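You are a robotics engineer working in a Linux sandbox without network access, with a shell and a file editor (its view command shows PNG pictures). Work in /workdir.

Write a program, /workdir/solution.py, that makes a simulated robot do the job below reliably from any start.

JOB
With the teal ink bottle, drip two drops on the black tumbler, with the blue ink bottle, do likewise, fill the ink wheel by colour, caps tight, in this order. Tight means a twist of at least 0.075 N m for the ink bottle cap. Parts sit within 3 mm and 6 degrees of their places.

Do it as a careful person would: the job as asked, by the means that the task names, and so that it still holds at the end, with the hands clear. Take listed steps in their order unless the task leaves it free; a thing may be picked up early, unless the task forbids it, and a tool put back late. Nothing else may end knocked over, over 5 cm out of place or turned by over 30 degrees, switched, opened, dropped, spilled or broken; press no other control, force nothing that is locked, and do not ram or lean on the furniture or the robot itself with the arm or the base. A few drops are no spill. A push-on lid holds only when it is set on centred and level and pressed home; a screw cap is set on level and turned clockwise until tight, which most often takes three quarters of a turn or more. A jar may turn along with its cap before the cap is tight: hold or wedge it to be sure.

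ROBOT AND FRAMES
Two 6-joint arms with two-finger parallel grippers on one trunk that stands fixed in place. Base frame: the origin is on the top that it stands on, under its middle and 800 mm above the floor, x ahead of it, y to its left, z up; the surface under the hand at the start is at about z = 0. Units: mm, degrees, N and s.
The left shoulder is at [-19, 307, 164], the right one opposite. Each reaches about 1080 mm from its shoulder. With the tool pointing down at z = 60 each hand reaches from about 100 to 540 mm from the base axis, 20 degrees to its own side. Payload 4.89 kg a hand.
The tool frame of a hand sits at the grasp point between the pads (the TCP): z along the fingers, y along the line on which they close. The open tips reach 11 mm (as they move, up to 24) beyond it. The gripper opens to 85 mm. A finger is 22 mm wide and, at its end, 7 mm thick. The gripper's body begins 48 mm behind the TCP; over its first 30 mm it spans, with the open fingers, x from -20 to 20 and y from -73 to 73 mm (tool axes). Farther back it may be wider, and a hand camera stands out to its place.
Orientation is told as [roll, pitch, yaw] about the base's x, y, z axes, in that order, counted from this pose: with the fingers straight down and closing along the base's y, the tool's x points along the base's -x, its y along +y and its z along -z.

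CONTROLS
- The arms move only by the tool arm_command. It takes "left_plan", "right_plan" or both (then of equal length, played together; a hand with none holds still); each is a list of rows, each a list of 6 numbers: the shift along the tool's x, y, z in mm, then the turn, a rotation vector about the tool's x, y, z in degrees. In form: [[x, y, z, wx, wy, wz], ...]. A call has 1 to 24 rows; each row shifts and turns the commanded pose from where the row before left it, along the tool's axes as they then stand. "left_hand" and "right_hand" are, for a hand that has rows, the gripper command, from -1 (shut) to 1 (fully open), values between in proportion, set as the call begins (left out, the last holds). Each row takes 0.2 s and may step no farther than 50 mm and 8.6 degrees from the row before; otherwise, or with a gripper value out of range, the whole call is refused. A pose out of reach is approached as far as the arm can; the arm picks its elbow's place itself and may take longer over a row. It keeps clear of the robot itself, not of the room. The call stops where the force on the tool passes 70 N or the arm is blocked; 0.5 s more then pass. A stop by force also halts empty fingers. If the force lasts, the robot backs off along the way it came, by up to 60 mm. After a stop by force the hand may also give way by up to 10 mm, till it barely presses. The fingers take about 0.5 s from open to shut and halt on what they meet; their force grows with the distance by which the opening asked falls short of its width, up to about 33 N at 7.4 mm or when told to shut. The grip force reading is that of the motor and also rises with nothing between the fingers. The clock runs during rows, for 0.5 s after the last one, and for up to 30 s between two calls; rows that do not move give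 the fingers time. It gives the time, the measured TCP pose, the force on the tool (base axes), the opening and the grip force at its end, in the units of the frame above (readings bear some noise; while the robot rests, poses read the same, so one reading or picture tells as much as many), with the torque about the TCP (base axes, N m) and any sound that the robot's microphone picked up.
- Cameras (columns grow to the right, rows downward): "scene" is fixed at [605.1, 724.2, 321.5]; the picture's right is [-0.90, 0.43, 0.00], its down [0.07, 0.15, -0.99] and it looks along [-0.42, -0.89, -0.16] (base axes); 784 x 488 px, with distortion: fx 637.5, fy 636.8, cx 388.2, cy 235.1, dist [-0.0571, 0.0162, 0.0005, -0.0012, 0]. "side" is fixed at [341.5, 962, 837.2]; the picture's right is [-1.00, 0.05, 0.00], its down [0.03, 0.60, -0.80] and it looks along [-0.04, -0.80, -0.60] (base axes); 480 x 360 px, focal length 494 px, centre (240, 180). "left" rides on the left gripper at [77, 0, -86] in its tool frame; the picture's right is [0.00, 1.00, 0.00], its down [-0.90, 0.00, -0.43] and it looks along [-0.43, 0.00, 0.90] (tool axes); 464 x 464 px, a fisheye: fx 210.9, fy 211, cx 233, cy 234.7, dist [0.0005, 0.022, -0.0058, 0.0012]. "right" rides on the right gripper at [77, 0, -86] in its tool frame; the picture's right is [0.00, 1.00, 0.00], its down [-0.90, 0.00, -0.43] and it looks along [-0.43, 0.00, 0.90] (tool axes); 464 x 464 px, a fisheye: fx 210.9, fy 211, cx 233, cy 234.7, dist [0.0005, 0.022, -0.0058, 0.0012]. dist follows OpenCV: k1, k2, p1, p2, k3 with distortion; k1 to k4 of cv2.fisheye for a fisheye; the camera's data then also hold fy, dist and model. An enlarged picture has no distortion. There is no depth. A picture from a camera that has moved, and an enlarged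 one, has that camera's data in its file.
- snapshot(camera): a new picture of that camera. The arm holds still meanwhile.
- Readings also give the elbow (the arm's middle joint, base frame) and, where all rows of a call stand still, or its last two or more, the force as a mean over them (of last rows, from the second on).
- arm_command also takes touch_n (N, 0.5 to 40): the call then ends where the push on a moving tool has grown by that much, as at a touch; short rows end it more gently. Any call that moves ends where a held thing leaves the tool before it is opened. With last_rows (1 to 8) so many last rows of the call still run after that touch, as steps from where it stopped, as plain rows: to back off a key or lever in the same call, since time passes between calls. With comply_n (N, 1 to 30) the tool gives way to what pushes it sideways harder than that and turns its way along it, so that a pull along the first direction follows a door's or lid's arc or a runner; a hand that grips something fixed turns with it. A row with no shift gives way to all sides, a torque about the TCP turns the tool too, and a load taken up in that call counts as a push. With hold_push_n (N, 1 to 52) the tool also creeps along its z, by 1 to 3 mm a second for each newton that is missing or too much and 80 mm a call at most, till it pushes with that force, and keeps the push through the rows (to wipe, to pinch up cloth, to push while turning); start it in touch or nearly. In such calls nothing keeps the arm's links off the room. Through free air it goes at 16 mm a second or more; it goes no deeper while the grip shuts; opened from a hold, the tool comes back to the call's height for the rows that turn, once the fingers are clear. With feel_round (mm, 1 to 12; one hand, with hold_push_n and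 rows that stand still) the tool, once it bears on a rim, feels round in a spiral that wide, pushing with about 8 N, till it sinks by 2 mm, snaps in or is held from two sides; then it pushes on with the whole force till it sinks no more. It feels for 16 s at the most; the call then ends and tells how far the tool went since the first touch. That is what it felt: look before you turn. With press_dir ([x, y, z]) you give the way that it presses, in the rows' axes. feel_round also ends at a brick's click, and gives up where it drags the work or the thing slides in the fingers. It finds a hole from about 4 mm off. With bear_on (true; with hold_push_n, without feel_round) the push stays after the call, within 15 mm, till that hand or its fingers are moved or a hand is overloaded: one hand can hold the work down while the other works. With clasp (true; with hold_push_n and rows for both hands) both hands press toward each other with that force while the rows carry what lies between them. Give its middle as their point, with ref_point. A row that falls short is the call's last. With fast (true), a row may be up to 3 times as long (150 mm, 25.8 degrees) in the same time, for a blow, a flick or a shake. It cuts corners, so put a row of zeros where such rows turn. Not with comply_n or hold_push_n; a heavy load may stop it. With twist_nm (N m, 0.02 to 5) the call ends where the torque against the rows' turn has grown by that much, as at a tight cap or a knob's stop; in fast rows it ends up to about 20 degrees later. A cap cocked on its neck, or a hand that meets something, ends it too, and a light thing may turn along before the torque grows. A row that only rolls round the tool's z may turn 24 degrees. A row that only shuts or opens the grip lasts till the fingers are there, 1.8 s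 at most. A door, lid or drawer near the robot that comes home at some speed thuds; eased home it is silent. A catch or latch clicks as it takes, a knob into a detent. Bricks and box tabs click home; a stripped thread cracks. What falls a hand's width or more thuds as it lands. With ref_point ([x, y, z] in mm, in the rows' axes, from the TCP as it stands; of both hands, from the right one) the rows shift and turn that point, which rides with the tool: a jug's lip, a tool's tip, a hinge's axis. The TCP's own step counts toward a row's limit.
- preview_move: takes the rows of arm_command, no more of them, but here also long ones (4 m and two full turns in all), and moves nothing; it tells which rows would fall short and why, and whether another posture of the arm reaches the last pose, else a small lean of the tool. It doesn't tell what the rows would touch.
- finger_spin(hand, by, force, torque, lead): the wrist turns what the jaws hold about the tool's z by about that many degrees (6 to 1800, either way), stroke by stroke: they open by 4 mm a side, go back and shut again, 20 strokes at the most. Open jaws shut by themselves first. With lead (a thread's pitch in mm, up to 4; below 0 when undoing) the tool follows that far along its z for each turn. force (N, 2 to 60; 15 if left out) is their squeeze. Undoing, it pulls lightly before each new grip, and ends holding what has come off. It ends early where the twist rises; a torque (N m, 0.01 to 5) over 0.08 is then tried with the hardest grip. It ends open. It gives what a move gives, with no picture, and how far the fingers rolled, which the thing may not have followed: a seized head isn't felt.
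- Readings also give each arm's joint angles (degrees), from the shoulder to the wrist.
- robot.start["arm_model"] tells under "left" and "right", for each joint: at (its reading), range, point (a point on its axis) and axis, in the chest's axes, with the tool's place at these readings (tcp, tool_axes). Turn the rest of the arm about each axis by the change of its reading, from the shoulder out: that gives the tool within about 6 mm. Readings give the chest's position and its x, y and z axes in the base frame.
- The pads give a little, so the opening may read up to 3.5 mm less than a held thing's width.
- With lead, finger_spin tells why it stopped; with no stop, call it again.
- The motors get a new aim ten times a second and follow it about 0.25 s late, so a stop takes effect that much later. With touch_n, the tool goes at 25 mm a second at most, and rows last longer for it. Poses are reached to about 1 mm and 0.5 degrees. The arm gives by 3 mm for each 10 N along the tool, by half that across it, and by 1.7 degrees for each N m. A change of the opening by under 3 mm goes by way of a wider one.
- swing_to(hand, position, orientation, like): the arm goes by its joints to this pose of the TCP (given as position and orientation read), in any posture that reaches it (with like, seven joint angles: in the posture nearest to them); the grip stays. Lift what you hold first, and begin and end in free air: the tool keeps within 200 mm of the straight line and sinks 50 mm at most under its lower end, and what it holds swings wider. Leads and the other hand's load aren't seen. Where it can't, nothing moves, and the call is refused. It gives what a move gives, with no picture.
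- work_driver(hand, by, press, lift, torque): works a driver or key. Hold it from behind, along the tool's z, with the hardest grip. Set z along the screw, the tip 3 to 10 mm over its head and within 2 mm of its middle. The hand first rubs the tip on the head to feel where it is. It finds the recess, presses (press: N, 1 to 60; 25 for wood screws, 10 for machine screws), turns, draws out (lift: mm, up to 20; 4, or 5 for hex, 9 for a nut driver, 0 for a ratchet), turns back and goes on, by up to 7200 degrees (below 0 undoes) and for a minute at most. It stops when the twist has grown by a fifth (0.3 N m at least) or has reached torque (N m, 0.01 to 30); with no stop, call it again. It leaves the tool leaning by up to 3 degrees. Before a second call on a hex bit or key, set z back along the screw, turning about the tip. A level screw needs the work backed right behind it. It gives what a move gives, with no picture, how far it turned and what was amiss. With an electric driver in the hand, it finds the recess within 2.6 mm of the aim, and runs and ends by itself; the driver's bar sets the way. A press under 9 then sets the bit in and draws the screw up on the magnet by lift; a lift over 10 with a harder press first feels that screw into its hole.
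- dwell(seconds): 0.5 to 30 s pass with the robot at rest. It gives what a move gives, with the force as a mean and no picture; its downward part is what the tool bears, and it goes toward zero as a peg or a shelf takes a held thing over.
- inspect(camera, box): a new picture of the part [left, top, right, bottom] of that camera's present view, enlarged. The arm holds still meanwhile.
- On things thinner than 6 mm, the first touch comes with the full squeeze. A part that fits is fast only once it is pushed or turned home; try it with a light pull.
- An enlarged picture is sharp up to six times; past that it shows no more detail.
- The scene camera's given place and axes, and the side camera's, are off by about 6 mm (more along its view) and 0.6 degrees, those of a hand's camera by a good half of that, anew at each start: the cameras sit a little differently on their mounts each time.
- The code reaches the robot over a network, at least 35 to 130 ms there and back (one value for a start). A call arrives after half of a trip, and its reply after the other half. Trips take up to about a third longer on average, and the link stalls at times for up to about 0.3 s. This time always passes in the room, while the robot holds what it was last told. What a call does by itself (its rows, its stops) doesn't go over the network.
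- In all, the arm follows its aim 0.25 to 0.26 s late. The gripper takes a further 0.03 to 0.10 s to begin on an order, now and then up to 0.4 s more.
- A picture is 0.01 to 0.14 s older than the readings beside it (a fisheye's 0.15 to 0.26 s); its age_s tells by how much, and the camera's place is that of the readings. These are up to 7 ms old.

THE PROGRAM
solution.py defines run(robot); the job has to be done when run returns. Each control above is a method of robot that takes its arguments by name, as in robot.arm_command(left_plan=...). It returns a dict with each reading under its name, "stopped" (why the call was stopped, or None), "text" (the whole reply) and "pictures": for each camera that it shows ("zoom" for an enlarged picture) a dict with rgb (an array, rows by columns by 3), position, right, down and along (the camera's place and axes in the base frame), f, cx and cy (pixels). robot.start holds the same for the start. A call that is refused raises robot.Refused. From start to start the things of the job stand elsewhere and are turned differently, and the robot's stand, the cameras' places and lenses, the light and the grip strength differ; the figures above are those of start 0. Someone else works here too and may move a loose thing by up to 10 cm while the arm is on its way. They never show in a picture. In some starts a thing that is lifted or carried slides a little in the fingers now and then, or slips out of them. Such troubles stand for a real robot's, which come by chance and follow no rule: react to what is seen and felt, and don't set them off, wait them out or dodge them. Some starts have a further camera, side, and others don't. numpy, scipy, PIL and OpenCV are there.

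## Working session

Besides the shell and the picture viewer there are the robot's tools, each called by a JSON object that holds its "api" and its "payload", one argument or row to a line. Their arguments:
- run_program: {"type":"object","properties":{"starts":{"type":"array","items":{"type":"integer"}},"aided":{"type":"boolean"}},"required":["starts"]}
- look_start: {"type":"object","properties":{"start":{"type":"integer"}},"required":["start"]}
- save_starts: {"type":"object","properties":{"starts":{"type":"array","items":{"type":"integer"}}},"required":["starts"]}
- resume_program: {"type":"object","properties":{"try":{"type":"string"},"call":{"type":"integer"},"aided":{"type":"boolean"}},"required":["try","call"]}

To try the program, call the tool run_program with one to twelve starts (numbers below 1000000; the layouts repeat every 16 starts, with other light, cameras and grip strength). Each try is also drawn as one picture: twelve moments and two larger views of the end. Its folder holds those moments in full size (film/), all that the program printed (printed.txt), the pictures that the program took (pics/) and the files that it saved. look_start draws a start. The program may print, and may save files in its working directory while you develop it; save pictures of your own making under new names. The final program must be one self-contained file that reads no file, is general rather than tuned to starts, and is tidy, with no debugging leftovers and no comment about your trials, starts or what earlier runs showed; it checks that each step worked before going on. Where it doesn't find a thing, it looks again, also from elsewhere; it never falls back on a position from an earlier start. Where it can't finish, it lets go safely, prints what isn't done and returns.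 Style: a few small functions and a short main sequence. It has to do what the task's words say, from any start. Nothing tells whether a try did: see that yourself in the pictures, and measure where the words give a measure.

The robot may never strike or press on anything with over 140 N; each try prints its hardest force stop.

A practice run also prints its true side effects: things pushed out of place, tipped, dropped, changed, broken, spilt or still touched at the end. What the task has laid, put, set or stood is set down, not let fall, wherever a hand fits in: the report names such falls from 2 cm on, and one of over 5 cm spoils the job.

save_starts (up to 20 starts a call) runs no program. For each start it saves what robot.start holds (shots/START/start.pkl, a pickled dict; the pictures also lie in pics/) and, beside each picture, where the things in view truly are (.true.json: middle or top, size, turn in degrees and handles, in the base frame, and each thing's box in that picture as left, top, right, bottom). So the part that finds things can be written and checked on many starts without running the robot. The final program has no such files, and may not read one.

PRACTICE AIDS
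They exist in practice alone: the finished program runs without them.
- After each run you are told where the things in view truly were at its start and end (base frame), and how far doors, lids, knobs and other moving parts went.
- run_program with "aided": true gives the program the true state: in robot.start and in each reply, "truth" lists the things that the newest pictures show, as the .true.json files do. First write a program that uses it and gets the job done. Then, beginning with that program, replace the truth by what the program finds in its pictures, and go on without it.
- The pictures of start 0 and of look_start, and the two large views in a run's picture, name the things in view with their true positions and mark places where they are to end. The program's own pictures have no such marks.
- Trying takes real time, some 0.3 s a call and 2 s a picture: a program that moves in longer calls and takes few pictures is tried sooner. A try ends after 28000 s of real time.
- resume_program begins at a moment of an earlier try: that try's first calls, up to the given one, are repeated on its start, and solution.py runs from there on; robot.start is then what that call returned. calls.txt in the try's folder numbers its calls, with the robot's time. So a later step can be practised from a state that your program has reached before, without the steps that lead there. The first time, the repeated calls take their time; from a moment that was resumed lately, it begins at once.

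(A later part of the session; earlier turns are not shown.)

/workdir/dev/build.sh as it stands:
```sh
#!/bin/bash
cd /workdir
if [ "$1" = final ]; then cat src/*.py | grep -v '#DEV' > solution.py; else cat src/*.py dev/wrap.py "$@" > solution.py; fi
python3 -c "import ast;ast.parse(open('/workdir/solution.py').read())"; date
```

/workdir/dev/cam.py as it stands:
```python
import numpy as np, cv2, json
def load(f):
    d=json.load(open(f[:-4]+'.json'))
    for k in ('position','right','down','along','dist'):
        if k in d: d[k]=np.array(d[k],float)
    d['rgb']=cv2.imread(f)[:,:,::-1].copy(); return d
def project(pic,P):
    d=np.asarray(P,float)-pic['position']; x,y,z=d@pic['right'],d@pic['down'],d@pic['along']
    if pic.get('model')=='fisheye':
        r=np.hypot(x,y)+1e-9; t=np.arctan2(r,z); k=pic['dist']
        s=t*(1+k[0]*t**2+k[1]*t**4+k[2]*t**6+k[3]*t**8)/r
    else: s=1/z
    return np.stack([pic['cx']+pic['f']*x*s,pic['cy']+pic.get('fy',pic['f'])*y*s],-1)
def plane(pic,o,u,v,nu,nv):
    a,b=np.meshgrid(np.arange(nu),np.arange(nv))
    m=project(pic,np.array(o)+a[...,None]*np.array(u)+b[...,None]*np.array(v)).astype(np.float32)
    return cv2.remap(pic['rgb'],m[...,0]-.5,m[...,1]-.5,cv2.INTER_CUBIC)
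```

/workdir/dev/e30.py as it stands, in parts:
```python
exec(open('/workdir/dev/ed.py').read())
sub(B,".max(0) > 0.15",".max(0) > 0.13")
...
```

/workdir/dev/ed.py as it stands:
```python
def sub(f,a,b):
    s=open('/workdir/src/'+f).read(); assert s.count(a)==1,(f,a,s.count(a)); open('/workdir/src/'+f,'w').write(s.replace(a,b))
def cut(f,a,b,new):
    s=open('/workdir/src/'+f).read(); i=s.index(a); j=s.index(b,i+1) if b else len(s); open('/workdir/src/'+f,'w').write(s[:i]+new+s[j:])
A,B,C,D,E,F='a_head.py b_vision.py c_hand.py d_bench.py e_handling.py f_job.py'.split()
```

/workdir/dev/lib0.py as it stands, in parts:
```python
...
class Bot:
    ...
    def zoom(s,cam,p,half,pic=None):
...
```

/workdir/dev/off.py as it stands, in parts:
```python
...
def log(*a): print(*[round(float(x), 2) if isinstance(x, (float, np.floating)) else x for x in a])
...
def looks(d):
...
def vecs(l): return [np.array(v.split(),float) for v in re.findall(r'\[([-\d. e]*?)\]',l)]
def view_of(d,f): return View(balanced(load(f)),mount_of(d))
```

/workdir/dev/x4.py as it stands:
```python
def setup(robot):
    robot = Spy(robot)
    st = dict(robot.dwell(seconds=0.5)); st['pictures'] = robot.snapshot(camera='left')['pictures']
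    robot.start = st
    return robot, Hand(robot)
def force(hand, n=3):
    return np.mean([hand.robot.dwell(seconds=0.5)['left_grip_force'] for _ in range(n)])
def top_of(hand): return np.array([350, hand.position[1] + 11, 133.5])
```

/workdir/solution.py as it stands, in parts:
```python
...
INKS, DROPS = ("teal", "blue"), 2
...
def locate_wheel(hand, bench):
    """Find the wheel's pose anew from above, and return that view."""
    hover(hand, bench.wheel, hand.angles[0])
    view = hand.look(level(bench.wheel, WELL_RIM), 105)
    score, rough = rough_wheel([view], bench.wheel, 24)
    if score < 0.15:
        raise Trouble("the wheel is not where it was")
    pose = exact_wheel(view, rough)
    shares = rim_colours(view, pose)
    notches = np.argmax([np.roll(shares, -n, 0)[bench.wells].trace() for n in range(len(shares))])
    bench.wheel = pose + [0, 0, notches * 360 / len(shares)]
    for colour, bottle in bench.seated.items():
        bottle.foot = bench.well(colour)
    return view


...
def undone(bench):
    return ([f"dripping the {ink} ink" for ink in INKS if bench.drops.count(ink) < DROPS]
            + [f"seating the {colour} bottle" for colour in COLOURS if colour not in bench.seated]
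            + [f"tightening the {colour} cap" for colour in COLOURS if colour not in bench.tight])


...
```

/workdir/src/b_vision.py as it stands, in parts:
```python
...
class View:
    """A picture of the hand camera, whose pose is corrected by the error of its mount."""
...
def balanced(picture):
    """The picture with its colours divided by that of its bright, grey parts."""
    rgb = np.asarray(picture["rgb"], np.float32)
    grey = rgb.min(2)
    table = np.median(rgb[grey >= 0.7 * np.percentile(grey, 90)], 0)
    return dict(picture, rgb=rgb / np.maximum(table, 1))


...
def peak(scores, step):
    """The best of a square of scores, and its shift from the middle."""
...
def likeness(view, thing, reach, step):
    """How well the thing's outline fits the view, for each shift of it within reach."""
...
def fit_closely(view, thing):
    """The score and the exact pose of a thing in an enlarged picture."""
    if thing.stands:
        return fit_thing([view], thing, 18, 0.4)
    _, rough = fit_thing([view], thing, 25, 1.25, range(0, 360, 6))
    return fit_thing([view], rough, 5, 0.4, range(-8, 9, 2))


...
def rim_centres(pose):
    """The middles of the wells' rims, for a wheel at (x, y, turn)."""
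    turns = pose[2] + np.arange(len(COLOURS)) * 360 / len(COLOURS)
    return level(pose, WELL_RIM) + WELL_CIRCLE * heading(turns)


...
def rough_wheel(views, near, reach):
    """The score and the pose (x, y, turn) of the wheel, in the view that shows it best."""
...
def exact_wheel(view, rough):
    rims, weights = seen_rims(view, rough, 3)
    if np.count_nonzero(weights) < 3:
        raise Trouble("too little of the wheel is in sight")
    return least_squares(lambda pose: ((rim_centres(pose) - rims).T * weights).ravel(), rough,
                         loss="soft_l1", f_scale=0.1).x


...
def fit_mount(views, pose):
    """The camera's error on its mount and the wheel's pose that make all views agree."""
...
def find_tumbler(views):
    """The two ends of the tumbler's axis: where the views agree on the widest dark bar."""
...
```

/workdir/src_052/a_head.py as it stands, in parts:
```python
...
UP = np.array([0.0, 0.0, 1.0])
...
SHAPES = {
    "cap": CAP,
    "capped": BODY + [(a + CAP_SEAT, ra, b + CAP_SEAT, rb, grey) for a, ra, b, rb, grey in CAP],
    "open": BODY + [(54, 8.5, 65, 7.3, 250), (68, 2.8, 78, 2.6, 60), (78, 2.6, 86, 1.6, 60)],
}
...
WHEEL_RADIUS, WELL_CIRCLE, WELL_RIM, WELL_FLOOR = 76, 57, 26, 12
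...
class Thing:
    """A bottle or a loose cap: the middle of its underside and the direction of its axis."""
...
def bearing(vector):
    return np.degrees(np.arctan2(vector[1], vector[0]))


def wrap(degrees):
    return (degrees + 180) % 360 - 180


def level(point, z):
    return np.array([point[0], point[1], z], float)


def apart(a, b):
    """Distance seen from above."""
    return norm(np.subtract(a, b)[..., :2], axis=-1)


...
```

View /workdir/runs/052_start102/film.png

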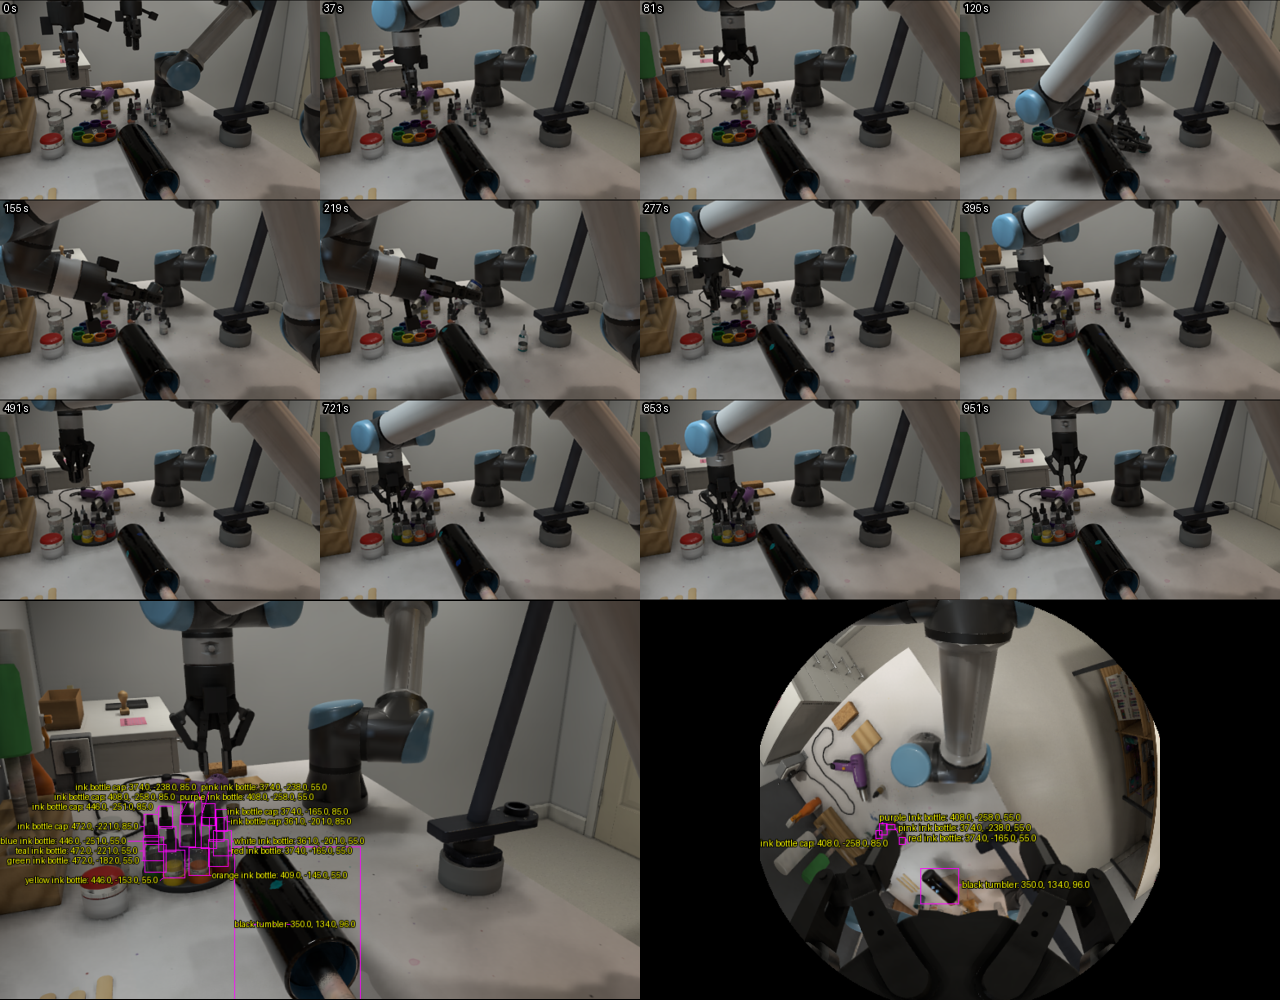

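```bash
cd /workdir && cat > dev/t50.py <<'EOF'
exec(open('/workdir/dev/off.py').read())
def pics(d,kind): return sorted([f for f in glob.glob(d+'/pics/*%s.png'%kind) if '/000_' not in f],key=lambda f:int(f.split('/')[-1].split('_')[0]))
def recal(d):
  sv=[View(balanced(load(f)),np.zeros(6)) for f in pics(d,'left')[:6]]
  score,wheel=rough_wheel(sv,np.array([350,-150,0]),350)
  return fit_mount([View(balanced(load(f)),np.zeros(6)) for f in pics(d,'zoom')[:4]],wheel)+(sv,)
if __name__=='__main__':
 for d in sorted(sum([glob.glob('runs/'+a) for a in sys.argv[1:]],[])):
  print(d); mount,wheel,sv=recal(d)
  print(find_tumbler([View(v.picture,mount) for v in sv]).ravel())
  W=[]
  for f in pics(d,'zoom')[4:]:
    v=View(balanced(load(f)),mount)
    if apart(v.eye,wheel)<15:
      W.append(exact_wheel(v,rough_wheel([v],wheel,24)[1]))
  print(*[w.round(1) for w in W[::3]+W[-3:]])
EOF
python3 dev/t50.py '052_start10[23]' '052_start9[68]'
```

```text
runs/052_start102
mount [  -4.56    1.28    6.58   -0.11   -0.02   -0.14  416.09 -200.82   19.92] 0.07 [np.float64(7.16722309589386), np.float64(8.154993534088135), np.float64(7.678970575332642), np.float64(7.096255540847778)]
[346.82  20.07 100.   349.92 257.29 100.  ]
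[ 416.5 -200.6   19.9] [ 416.4 -201.5   19.4] [ 416.9 -201.9   19.5] [ 416.7 -202.2   19.5] [ 416.7 -202.2   19.5] [ 416.6 -201.6   19.8] [ 416.9 -201.4   20. ]
runs/052_start103
mount [   2.95   -1.5    -0.79    0.25   -0.12   -0.09  416.22 -200.26   19.95] 0.06 [np.float64(8.381867527961731), np.float64(8.722492456436157), np.float64(8.80138099193573), np.float64(8.261883854866028)]
[345.98  18.54  96.   351.45 256.09  96.  ]
[ 416.3 -200.1   20. ] [ 416.2 -200.3   19.9] [ 416.8 -200.2   19.9] [ 416.1 -200.4   20.1] [ 416.1 -200.4   20.1] [ 416.2 -200.6   20. ] [ 416.4 -200.3   20.2]
runs/052_start96
mount [  -0.34    0.22   -2.81   -0.08    0.13    0.3   416.4  -150.32   20.1 ] 0.1 [np.float64(8.105200290679932), np.float64(8.656497120857239), np.float64(8.764291882514954), np.float64(8.142704725265503)]
[344.4   72.    96.   355.17 308.39  96.  ]
[ 416.1 -150.6   20.1] [ 416.2 -150.7   20.1] [ 416.4 -151.    20.1] [ 416.1 -150.7   20.2] [ 416.1 -150.7   20.2] [ 416.4 -150.5   20.3] [ 416.8 -150.4   20.5]
runs/052_start98
mount [  -0.55    4.27   -1.94   -0.15    0.12    0.29  415.58 -200.34   19.94] 0.13 [np.float64(7.945491909980774), np.float64(8.60055410861969), np.float64(8.747166514396667), np.float64(8.165722489356995)]
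[345.87  21.38 100.   350.16 253.99 100.  ]
[ 415.5 -200.2   20. ] [ 415.5 -200.4   19.9] [ 415.6 -200.6   19.9] [ 415.6 -200.7   20. ] [ 415.6 -200.7   20. ] [ 415.1 -200.5   20. ] [ 415.4 -200.5   20. ]
```

```bash
cd /workdir && cp solution.py dev/final_052.py && sed -n 280,299p runs/052_start102/calls.txt | tr '\n' ';'; cat > dev/x8.py <<'EOF'
def run(robot):
    robot, hand = setup(robot)
    print(hand.position, hand.reading['left_orientation'], hand.width, hand.squeeze)
    o = robot.inspect(camera='left', box=[170, 230, 300, 360])
    for t in o['truth']:
        if abs(t['middle'][0] - 471) < 12 and abs(t['middle'][1] + 221) < 12: print(t)
    o = robot.inspect(camera='scene', box=[160, 190, 270, 330])
EOF
dev/build.sh dev/x4.py dev/x8.py; head -c 600 runs/049_start61/truth.jsonl
```

```text
280 476.8 s arm_command;281 480.1 s arm_command;282 480.5 s inspect;283 481.9 s arm_command;284 482.9 s arm_command;285 485.3 s arm_command;286 486.3 s arm_command;287 488.5 s arm_command;288 490.8 s arm_command;289 491.2 s inspect;290 496.8 s arm_command;291 497.8 s arm_command;292 498.8 s arm_command;293 501.1 s arm_command;294 518.3 s arm_command;295 519.8 s arm_command;296 520.8 s arm_command;297 523.0 s arm_command;298 540.2 s arm_command;299 541.8 s arm_command;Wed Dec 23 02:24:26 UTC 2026
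[0, [{"name": "teal ink bottle", "centre": [208.0, -203.0, 43.0], "size": [29.0, 29.0, 86.0], "yaw": -69.0, "tilt": 0, "foot_top_z": [0.0, 86.0]}, {"name": "black tumbler", "centre": [350.0, 135.0, 96.0], "size": [75.0, 75.0, 217.0], "yaw": 0.0, "tilt": 90, "foot_top_z": [43.0, 149.0]}, {"name": "blue ink bottle", "centre": [245.0, -273.0, 43.0], "size": [29.0, 29.0, 86.0], "yaw": 71.0, "tilt": 0, "foot_top_z": [0.0, 86.0]}, {"name": "red ink bottle", "centre": [285.0, -165.0, 43.0], "size": [29.0, 29.0, 86.0], "yaw": 113.0, "tilt": 0, "foot_top_z": [0.0, 86.0]}, {"name": "orange ink bottle", 
```

{"api": "resume_program", "payload": {
  "try": "052_start102",
  "call": 293,
  "aided": true
}}

```text
start 102: the program crashed; ended at 502 s after 3 calls; force stops 0; side effects: ink teal/cap is still touched; picture: runs/053_start102/film.png
truly, at the start (base frame, mm): teal ink bottle middle [211.0, -201.0, 43.0], turned -71.0 degrees; black tumbler middle [350.0, 135.0, 96.0], turned 0.0 degrees; blue ink bottle middle [211.0, -258.0, 43.0], turned -70.0 degrees; red ink bottle middle [289.0, -163.0, 43.0], turned 6.0 degrees; orange ink bottle middle [285.0, -217.0, 43.0], turned 136.0 degrees; yellow ink bottle middle [361.0, -337.0, 43.0], turned -89.0 degrees; green ink bottle middle [270.0, -273.0, 43.0], turned -77.0 degrees; purple ink bottle middle [154.0, -296.0, 43.0], turned -72.0 degrees; pink ink bottle middle [215.0, -377.0, 43.0], turned -105.0 degrees; white ink bottle middle [196.0, -129.0, 43.0], turned -98.0 degrees; ink bottle cap middle [162.0, -175.0, 17.0], turned -90.0 degrees; ink bottle cap middle [162.0, -233.0, 17.0], turned -90.0 degrees; ink bottle cap middle [270.0, -273.0, 73.0], turned -77.0 degrees; ink bottle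 cap middle [285.0, -217.0, 73.0], turned 136.0 degrees; ink bottle cap middle [215.0, -377.0, 73.0], turned -105.0 degrees; ink bottle cap middle [154.0, -296.0, 73.0], turned -72.0 degrees
truly, at the end (base frame, mm): teal ink bottle middle [469.0, -220.0, 55.0], turned -159.0 degrees; black tumbler middle [350.0, 134.0, 96.0], turned 0.0 degrees; blue ink bottle middle [445.0, -250.0, 55.0], turned -31.0 degrees; red ink bottle middle [372.0, -164.0, 55.0], turned 15.0 degrees; orange ink bottle middle [408.0, -144.0, 55.0], turned 135.0 degrees; yellow ink bottle middle [446.0, -153.0, 55.0], turned -161.0 degrees; green ink bottle middle [471.0, -182.0, 55.0], turned -66.0 degrees; purple ink bottle middle [407.0, -258.0, 55.0], turned -122.0 degrees; pink ink bottle middle [372.0, -238.0, 55.0], turned 36.0 degrees; white ink bottle middle [359.0, -201.0, 55.0], turned -97.0 degrees; ink bottle cap middle [469.0, -224.0, 102.0], turned 54.0 degrees; ink bottle cap middle [162.0, -233.0, 17.0], turned -90.0 degrees; ink bottle cap middle [471.0, -182.0, 85.0], turned -66.0 degrees; ink bottle cap middle [407.0, -258.0, 85.0], turned -122.0 degrees; lid middle [535.0, -255.0, 83.0], turned -92.0 degrees; ink bottle cap middle [446.0, -153.0, 85.0], turned -161.0 degrees
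truly, parts that move: drive socket turns from 0 (shut) to 360 (open) degrees: 332.6 at the start, 332.6 to 3872.6 on the way, 3872.6 at the end
[ 468.8 -222.4  106. ] [-0.1, 0.0, 89.9] 20.6 30.7
Traceback (most recent call last):
  File "solution.py", line 1108, in run
    if abs(t['middle'][0] - 471) < 12 and abs(t['middle'][1] + 221) < 12: print(t)
           ~^^^^^^^^^^
KeyError: 'middle'
```

```bash
cd /workdir && for d in runs/03[1-9]_* runs/041_*; do awk -v n=$(basename $d) '/feel_round/{f=1} /^cap /{s=s sprintf("%s%.0f ",substr($2,1,1),$3)} END{if(s)printf "%s %s| ",substr(n,10),s}' $d/log.txt; done; echo; for d in runs/052_*; do awk -v n=$(basename $d) '{d=$2-p; p=$2; if(d>6.5&&$1>60)s=s sprintf("#%s +%.0f ",$1,d)} END{print n,s}' $d/calls.txt; done; ls runs/053_start102/pics; python3 - <<'EOF'
import cv2,glob,numpy as np
f=sorted(glob.glob('/workdir/runs/052_start102/pics/*zoom.png'),key=lambda f:int(f.split('/')[-1].split('_')[0]))
print(f[-6:])
a=[cv2.resize(cv2.imread(x),(460,460)) for x in (f[-5],f[-4],glob.glob('/workdir/runs/053_start102/pics/*zoom.png')[0])]
cv2.imwrite('/workdir/view/a.png',np.hstack(a))
EOF
```

```text
43 t11 b16 b16 b16 b10 b10 | 44 t10 b16 b16 b10 | 46 t11 b16 b16 b10 | 47 t16 t17 t10 b16 b16 b16 b16 b16 b11 | 48 t16 t16 t10 b16 b10 | 51 t16 t2 b16 b16 b10 | 58 t10 b16 b16 b2 | 59 t10 b10 | 60 t10 b16 b17 b16 b10 | 39 t10 b10 | 49 t17 t17 t17 t17 t17 t10 b10 | 52 t16 t16 t10 b17 b16 b10 | 55 t10 b10 | 58 t10 b10 | 67 t10 | 67 b10 | 50 t10 b16 b10 | 53 t10 b10 | 54 t16 t16 t16 t16 t16 t16 t16 t16 t16 t16 t16 t16 t16 t16 t16 t16 t16 t16 t10 b10 | 56 t3 b16 b10 | 67 t16 t16 t16 t16 t16 t10 b17 b16 b10 | 76 t16 t16 t16 t10 b10 | 45 t11 b17 b11 | 50 t16 t16 t16 t10 b16 b10 | 57 t10 b10 | 61 t10 b3 | 62 t17 t11 t16 t10 b10 | 67 t16 t16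 t16 t16 t16 t10 b16 b17 b10 | 76 t10 t11 b17 b11 | 65 t16 t10 b16 b10 | 68 t10 b10 | 71 t17 t16 t10 b10 | 74 t16 t16 t16 t10 b10 | 77 t10 b10 | 79 t17 t11 b16 b16 b16 b16 b16 b16 b10 | 83 t10 t10 b10 | 92 t3 b10 | 
052_start100 #304 +7 
052_start101 #311 +13 #327 +7 #373 +10 
052_start102 #186 +18 #266 +8 #294 +17 #298 +17 #303 +17 #307 +17 #312 +17 #317 +17 #322 +17 #326 +17 #331 +17 #335 +17 #340 +17 #370 +12 
052_start103 
052_start96 #289 +12 
052_start97 #326 +8 
052_start98 
052_start99 #74 +20 #140 +18 #440 +18 #457 +8 
336_left.json
336_left.png
337_zoom.json
337_zoom.png
['/workdir/runs/052_start102/pics/314_zoom.png', '/workdir/runs/052_start102/pics/321_zoom.png', '/workdir/runs/052_start102/pics/329_zoom.png', '/workdir/runs/052_start102/pics/394_zoom.png', '/workdir/runs/052_start102/pics/401_zoom.png', '/workdir/runs/052_start102/pics/422_zoom.png']awk: fatal: cannot open file `runs/033_start61/log.txt' for reading: No such file or directory
awk: fatal: cannot open file `runs/036_start54/log.txt' for reading: No such file or directory
awk: fatal: cannot open file `runs/037_start54/log.txt' for reading: No such file or directory
awk: fatal: cannot open file `runs/038_start54/log.txt' for reading: No such file or directory
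```

View /workdir/view/a.png

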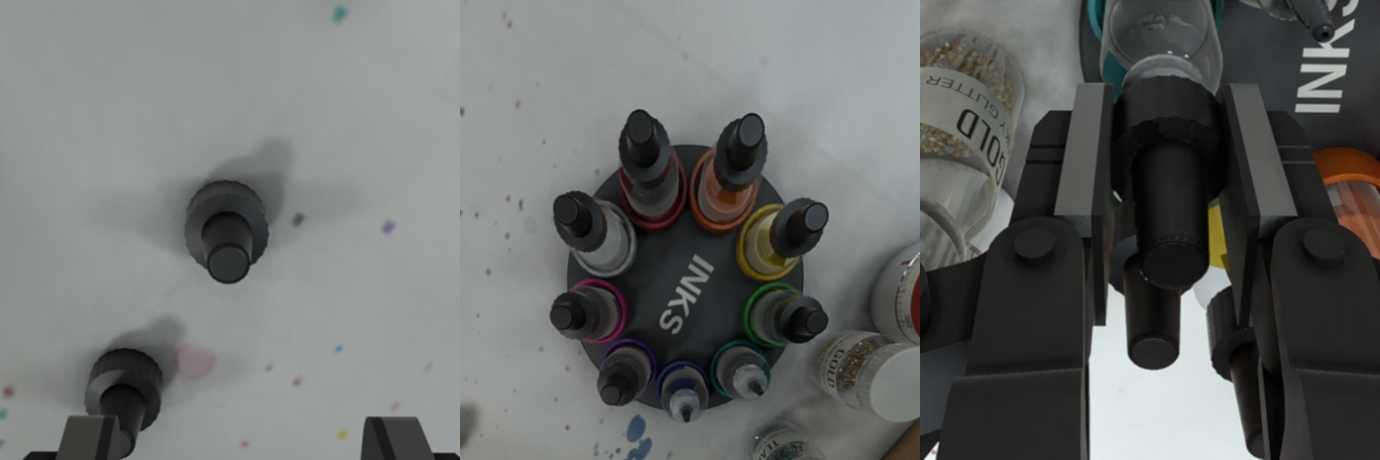

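```bash
cd /workdir && cat > dev/t51.py <<'EOF'
exec(open('/workdir/dev/off.py').read())
R=[];ims=[]
for d in sorted(glob.glob('runs/03[1259]_*')+glob.glob('runs/041_*')):
  L=open(d+'/log.txt').read().split('\n'); LK={c:(f,nxt,T) for c,f,nxt,T,p in looks(d)}
  last=None; seq=[]
  for i,l in enumerate(L):
    m=re.match(r'  #(\d+) inspect',l)
    if m: last=int(m[1]); seq=[]
    if l.startswith('cap '):
      seq.append((float(l.split()[2]),vecs(L[i-1])[0],vecs(L[i-1])[1][2]))
      if seq[-1][0]<12 and all(s[0]>12 for s in seq[:-1]):
        f,nxt,T=LK[last]; col=l.split()[1]
        if not nxt.startswith('wheel') or f is None: continue
        wheel=vecs(nxt)[0]; W=rim_centres(wheel); ang={'teal':-20,'blue':-60}[col]
        well=level(min(W,key=lambda w:abs(wrap(bearing(w-wheel)-ang))),WELL_FLOOR); v=view_of(d,f)
        sc,sh=peak(likeness(v,Thing('open',well,UP),5,0.4),0.4)
        SHAPES['noz']=[(66,2.8,66,2.8,60)]+SHAPES['open'][-2:]
        sc2,sh2=peak(likeness(v,Thing('noz',well,UP),5,0.3),0.3)
        R.append([len(seq),*(seq[-1][1]-well)[:2],sc,*sh[:2],sc2,*sh2[:2],seq[-1][2]])
        if len(seq)>3: print(d,col,np.array(R[-1]))
R=np.array(R); print(len(R),R.mean(0),R.std(0))
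for k in (4,7):
  for j in (0,1): print(k,j,np.corrcoef(R[:,1+j],R[:,k+j])[0,1].round(2),(R[:,1+j]-R[:,k+j]).mean().round(2),(R[:,1+j]-R[:,k+j]).std().round(2))
EOF
python3 dev/t51.py
```

```text
runs/031_start43 blue [ 4.    1.49  1.21  0.39  0.68 -0.3   0.62  0.13  0.58 90.1 ]
runs/031_start47 blue [ 6.    2.42 -1.02  0.38  0.65 -0.13  0.61  0.31  0.55 89.9 ]
runs/031_start60 blue [ 4.    0.05  1.21  0.38  0.54 -0.02  0.63  0.13  0.93 90.  ]
runs/032_start49 teal [ 6.    1.89 -2.49  0.35  0.91  0.38  0.6   0.44  0.64 89.7 ]
runs/035_start67 teal [ 6.    2.03 -2.02  0.37  0.34 -0.49  0.57 -0.04 -0.57 90.  ]
runs/035_start76 teal [ 4.    1.61  1.25  0.36  0.94 -0.03  0.58 -0.04  0.48 89.9 ]
runs/039_start50 teal [ 4.    0.83 -1.43  0.32  0.54  0.01  0.61 -0.21  0.3  90.1 ]
runs/039_start67 teal [ 6.    1.84 -1.62  0.37  0.35  0.49  0.59 -0.27  0.48 90.1 ]
runs/041_start74 teal [ 4.    0.41  0.07  0.34  0.76  0.    0.55 -0.18  0.42 90.  ]
runs/041_start79 blue [ 7.    0.2   4.59  0.38  0.68 -0.51  0.61  0.01  0.28 89.9 ]
74 [ 2.01  0.33 -0.16  0.37  0.4  -0.1   0.6  -0.2   0.48 89.94] [1.47 0.78 1.27 0.02 0.42 0.48 0.03 0.47 0.65 0.21]
4 0 0.28 -0.07 0.77
4 1 0.04 -0.06 1.34
7 0 0.16 0.53 0.84
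7 1 0.07 -0.64 1.39
```

```bash
cd /workdir && cat > dev/t52.py <<'EOF'
__name__='x'
exec(open('/workdir/dev/t50.py').read())
SHAPES['noz']=[(66,2.8,66,2.8,60)]+SHAPES['open'][-2:]
d='runs/052_start102'; mount,wheel,sv=recal(d)
for f in pics(d,'zoom')[-5:]:
    v=View(balanced(load(f)),mount)
    if apart(v.eye,wheel)<15:
      w=exact_wheel(v,rough_wheel([v],wheel,24)[1]); print(f,w,v.eye)
      for c in rim_centres(w):
        a=wrap(bearing(c-w)); well=level(c,12); op=abs(a+40)<25
        print(round(a),well[:2],*[np.r_[peak(likeness(v,Thing(s,well,UP),6,0.4),0.4)][:3] for s in (['open','noz'] if op else ['capped'])])
    else:
      for y in (-175,-233): s,t=fit_closely(v,Thing('cap',np.array([162.,y,0]),UP)); print(f,s,t.foot,v.eye)
EOF
python3 dev/t52.py | head -26
```

```text
mount [  -4.56    1.28    6.58   -0.11   -0.02   -0.14  416.09 -200.82   19.92] 0.07 [np.float64(7.16722309589386), np.float64(8.154993534088135), np.float64(7.678970575332642), np.float64(7.096255540847778)]
runs/052_start102/pics/321_zoom.png 0.6595534682273865 [ 162.17 -175.91    0.  ] [ 121.94 -116.01  216.89]
runs/052_start102/pics/321_zoom.png 0.5441011786460876 [ 162.11 -233.99    0.  ] [ 121.94 -116.01  216.89]
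runs/052_start102/pics/329_zoom.png [ 416.68 -202.19   19.48] [ 413.17 -208.77  279.44]
19 [ 470.42 -183.19] [ 0.35  0.94 -0.12]
59 [ 445.63 -153.09] [ 0.42  0.37 -0.59]
99 [ 407.29 -145.97] [0.4  1.05 0.7 ]
139 [ 373.35 -165.16] [ 0.37 -0.83  0.13]
179 [ 359.68 -201.67] [ 0.32 -1.   -0.38]
-141 [ 372.68 -238.43] [ 0.41 -0.17 -0.85]
-101 [ 406.27 -258.24] [ 0.38  0.36 -0.79]
-61 [ 444.73 -251.82] [0.36 0.48 0.09] [0.67 0.4  0.77]
-21 [ 470.06 -222.18] [ 0.36 -0.52  0.63] [ 0.63 -1.08  0.99]
runs/052_start102/pics/394_zoom.png 0.06371254473924637 [ 177.62 -157.76    0.  ] [ 213.76 -183.14  208.07]
runs/052_start102/pics/394_zoom.png 0.6664895415306091 [ 161.89 -233.98    0.  ] [ 213.76 -183.14  208.07]
runs/052_start102/pics/401_zoom.png [ 416.58 -201.64   19.8 ] [ 411.45 -204.08  278.48]
20 [ 470.21 -182.33] [0.38 1.03 0.07]
60 [ 445.26 -152.38] [ 0.45  0.46 -0.33]
100 [ 406.88 -145.48] [0.43 1.1  0.88]
140 [ 373.05 -164.85] [ 0.37 -0.8   0.3 ]
180 [ 359.58 -201.45] [ 0.31 -1.05 -0.31]
-140 [ 372.79 -238.13] [ 0.44 -0.27 -0.92]
-100 [ 406.49 -257.74] [ 0.43  0.29 -0.8 ]
-60 [ 444.91 -251.11] [0.4  0.45 0.35] [0.72 0.2  0.85]
-20 [ 470.08 -221.32] [ 0.14 -5.89 -5.84] [0.25 0.19 3.75]
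runs/052_start102/pics/422_zoom.png [ 416.88 -201.43   20.03] [ 410.43 -202.09  276.21]
```

```bash
cd /workdir && cat > dev/e31.py <<'EOF'
exec(open('/workdir/dev/ed.py').read())
sub(D,'"""Find the wheel\'s pose anew from above, and return that view."""','"""Find the wheel\'s pose anew from above."""')
sub(D,"    return view\n","")
sub(F,'''    return ([f"dripping the {ink} ink" for ink in INKS if bench.drops.count(ink) < DROPS]''','''    return ([f"just {DROPS} drops of {ink} ink" for ink in INKS if bench.drops.count(ink) != DROPS]''')
EOF
python3 dev/e31.py; grep -n "= locate_wheel\|(locate_wheel" src/*; python3 dev/mock.py | head -3; dev/build.sh final; awk 'length>100{print FILENAME": "FNR": "$0}' solution.py; python3 dev/unused.py | tail -1; grep -n "#" solution.py | cut -c1-130; md5sum solution.py; cp solution.py dev/final_054.py
```

```text
Done.
619.5999999999998 294
Trouble: force
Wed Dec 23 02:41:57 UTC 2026
110 functions; longest [(18, 'identify'), (18, 'tighten'), (19, 'fit_mount'), (19, 'set_cap'), (22, 'survey')]
24:COLOURS = SHADES[1:]  # gold has no well
28:# Things are stacks of cones: (height, radius, height, radius, grey level).
38:# The shares of its outline that show a thing to be there, from afar and from near, by its posture.
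42:GRIP_HEIGHT = {"cap": 26, "capped": 76, "open": 79}  # of the tool, in a grasp from above
44:GLIDE = 42  # the nozzle goes so far during a squeeze, so that two drops cannot land as one
47:# The hand as balls (x, y, z, radius) in its tool frame: fingers, camera, body and wrist.
54:AMPLE = 10  # as a gap between the hand and other things
55:PICTURE_AGE = 0.3  # for so long a picture may still show the arm on its way
56:AISLE = -20  # the yaw at which a low hand fits between the tumbler and the wheel
58:CARRY = 190  # at this height of the tool a held bottle clears the others
59:REACH = 885  # of the left wrist from the arm's base, seen from above
60:YAWS = np.arange(-200, 91, 10)  # what the left wrist allows all over the table
76:    shades: np.ndarray = None  # how well each of SHADES suits it
121:# ---------------------------------------------------------------- geometry
182:# ---------------------------------------------------------------- pictures
256:# ---------------------------------------------------------------- bottles and caps in pictures
343:    if bottle.stands:  # the ink and the stained shoulder show round the cap
353:# ---------------------------------------------------------------- wheel and tumbler in pictures
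462:# ---------------------------------------------------------------- the arms
470:        self.held, self.held_width = None, 0  # the held thing is told in the tool frame
616:# ---------------------------------------------------------------- the table
755:# ---------------------------------------------------------------- taking and setting down
878:# ---------------------------------------------------------------- the steps of the job
884:        with suppress(Trouble):  # fingers that bounce are reported as losing their hold
62f491ccd27eb4d4b3360586b824fa36  solution.py
```

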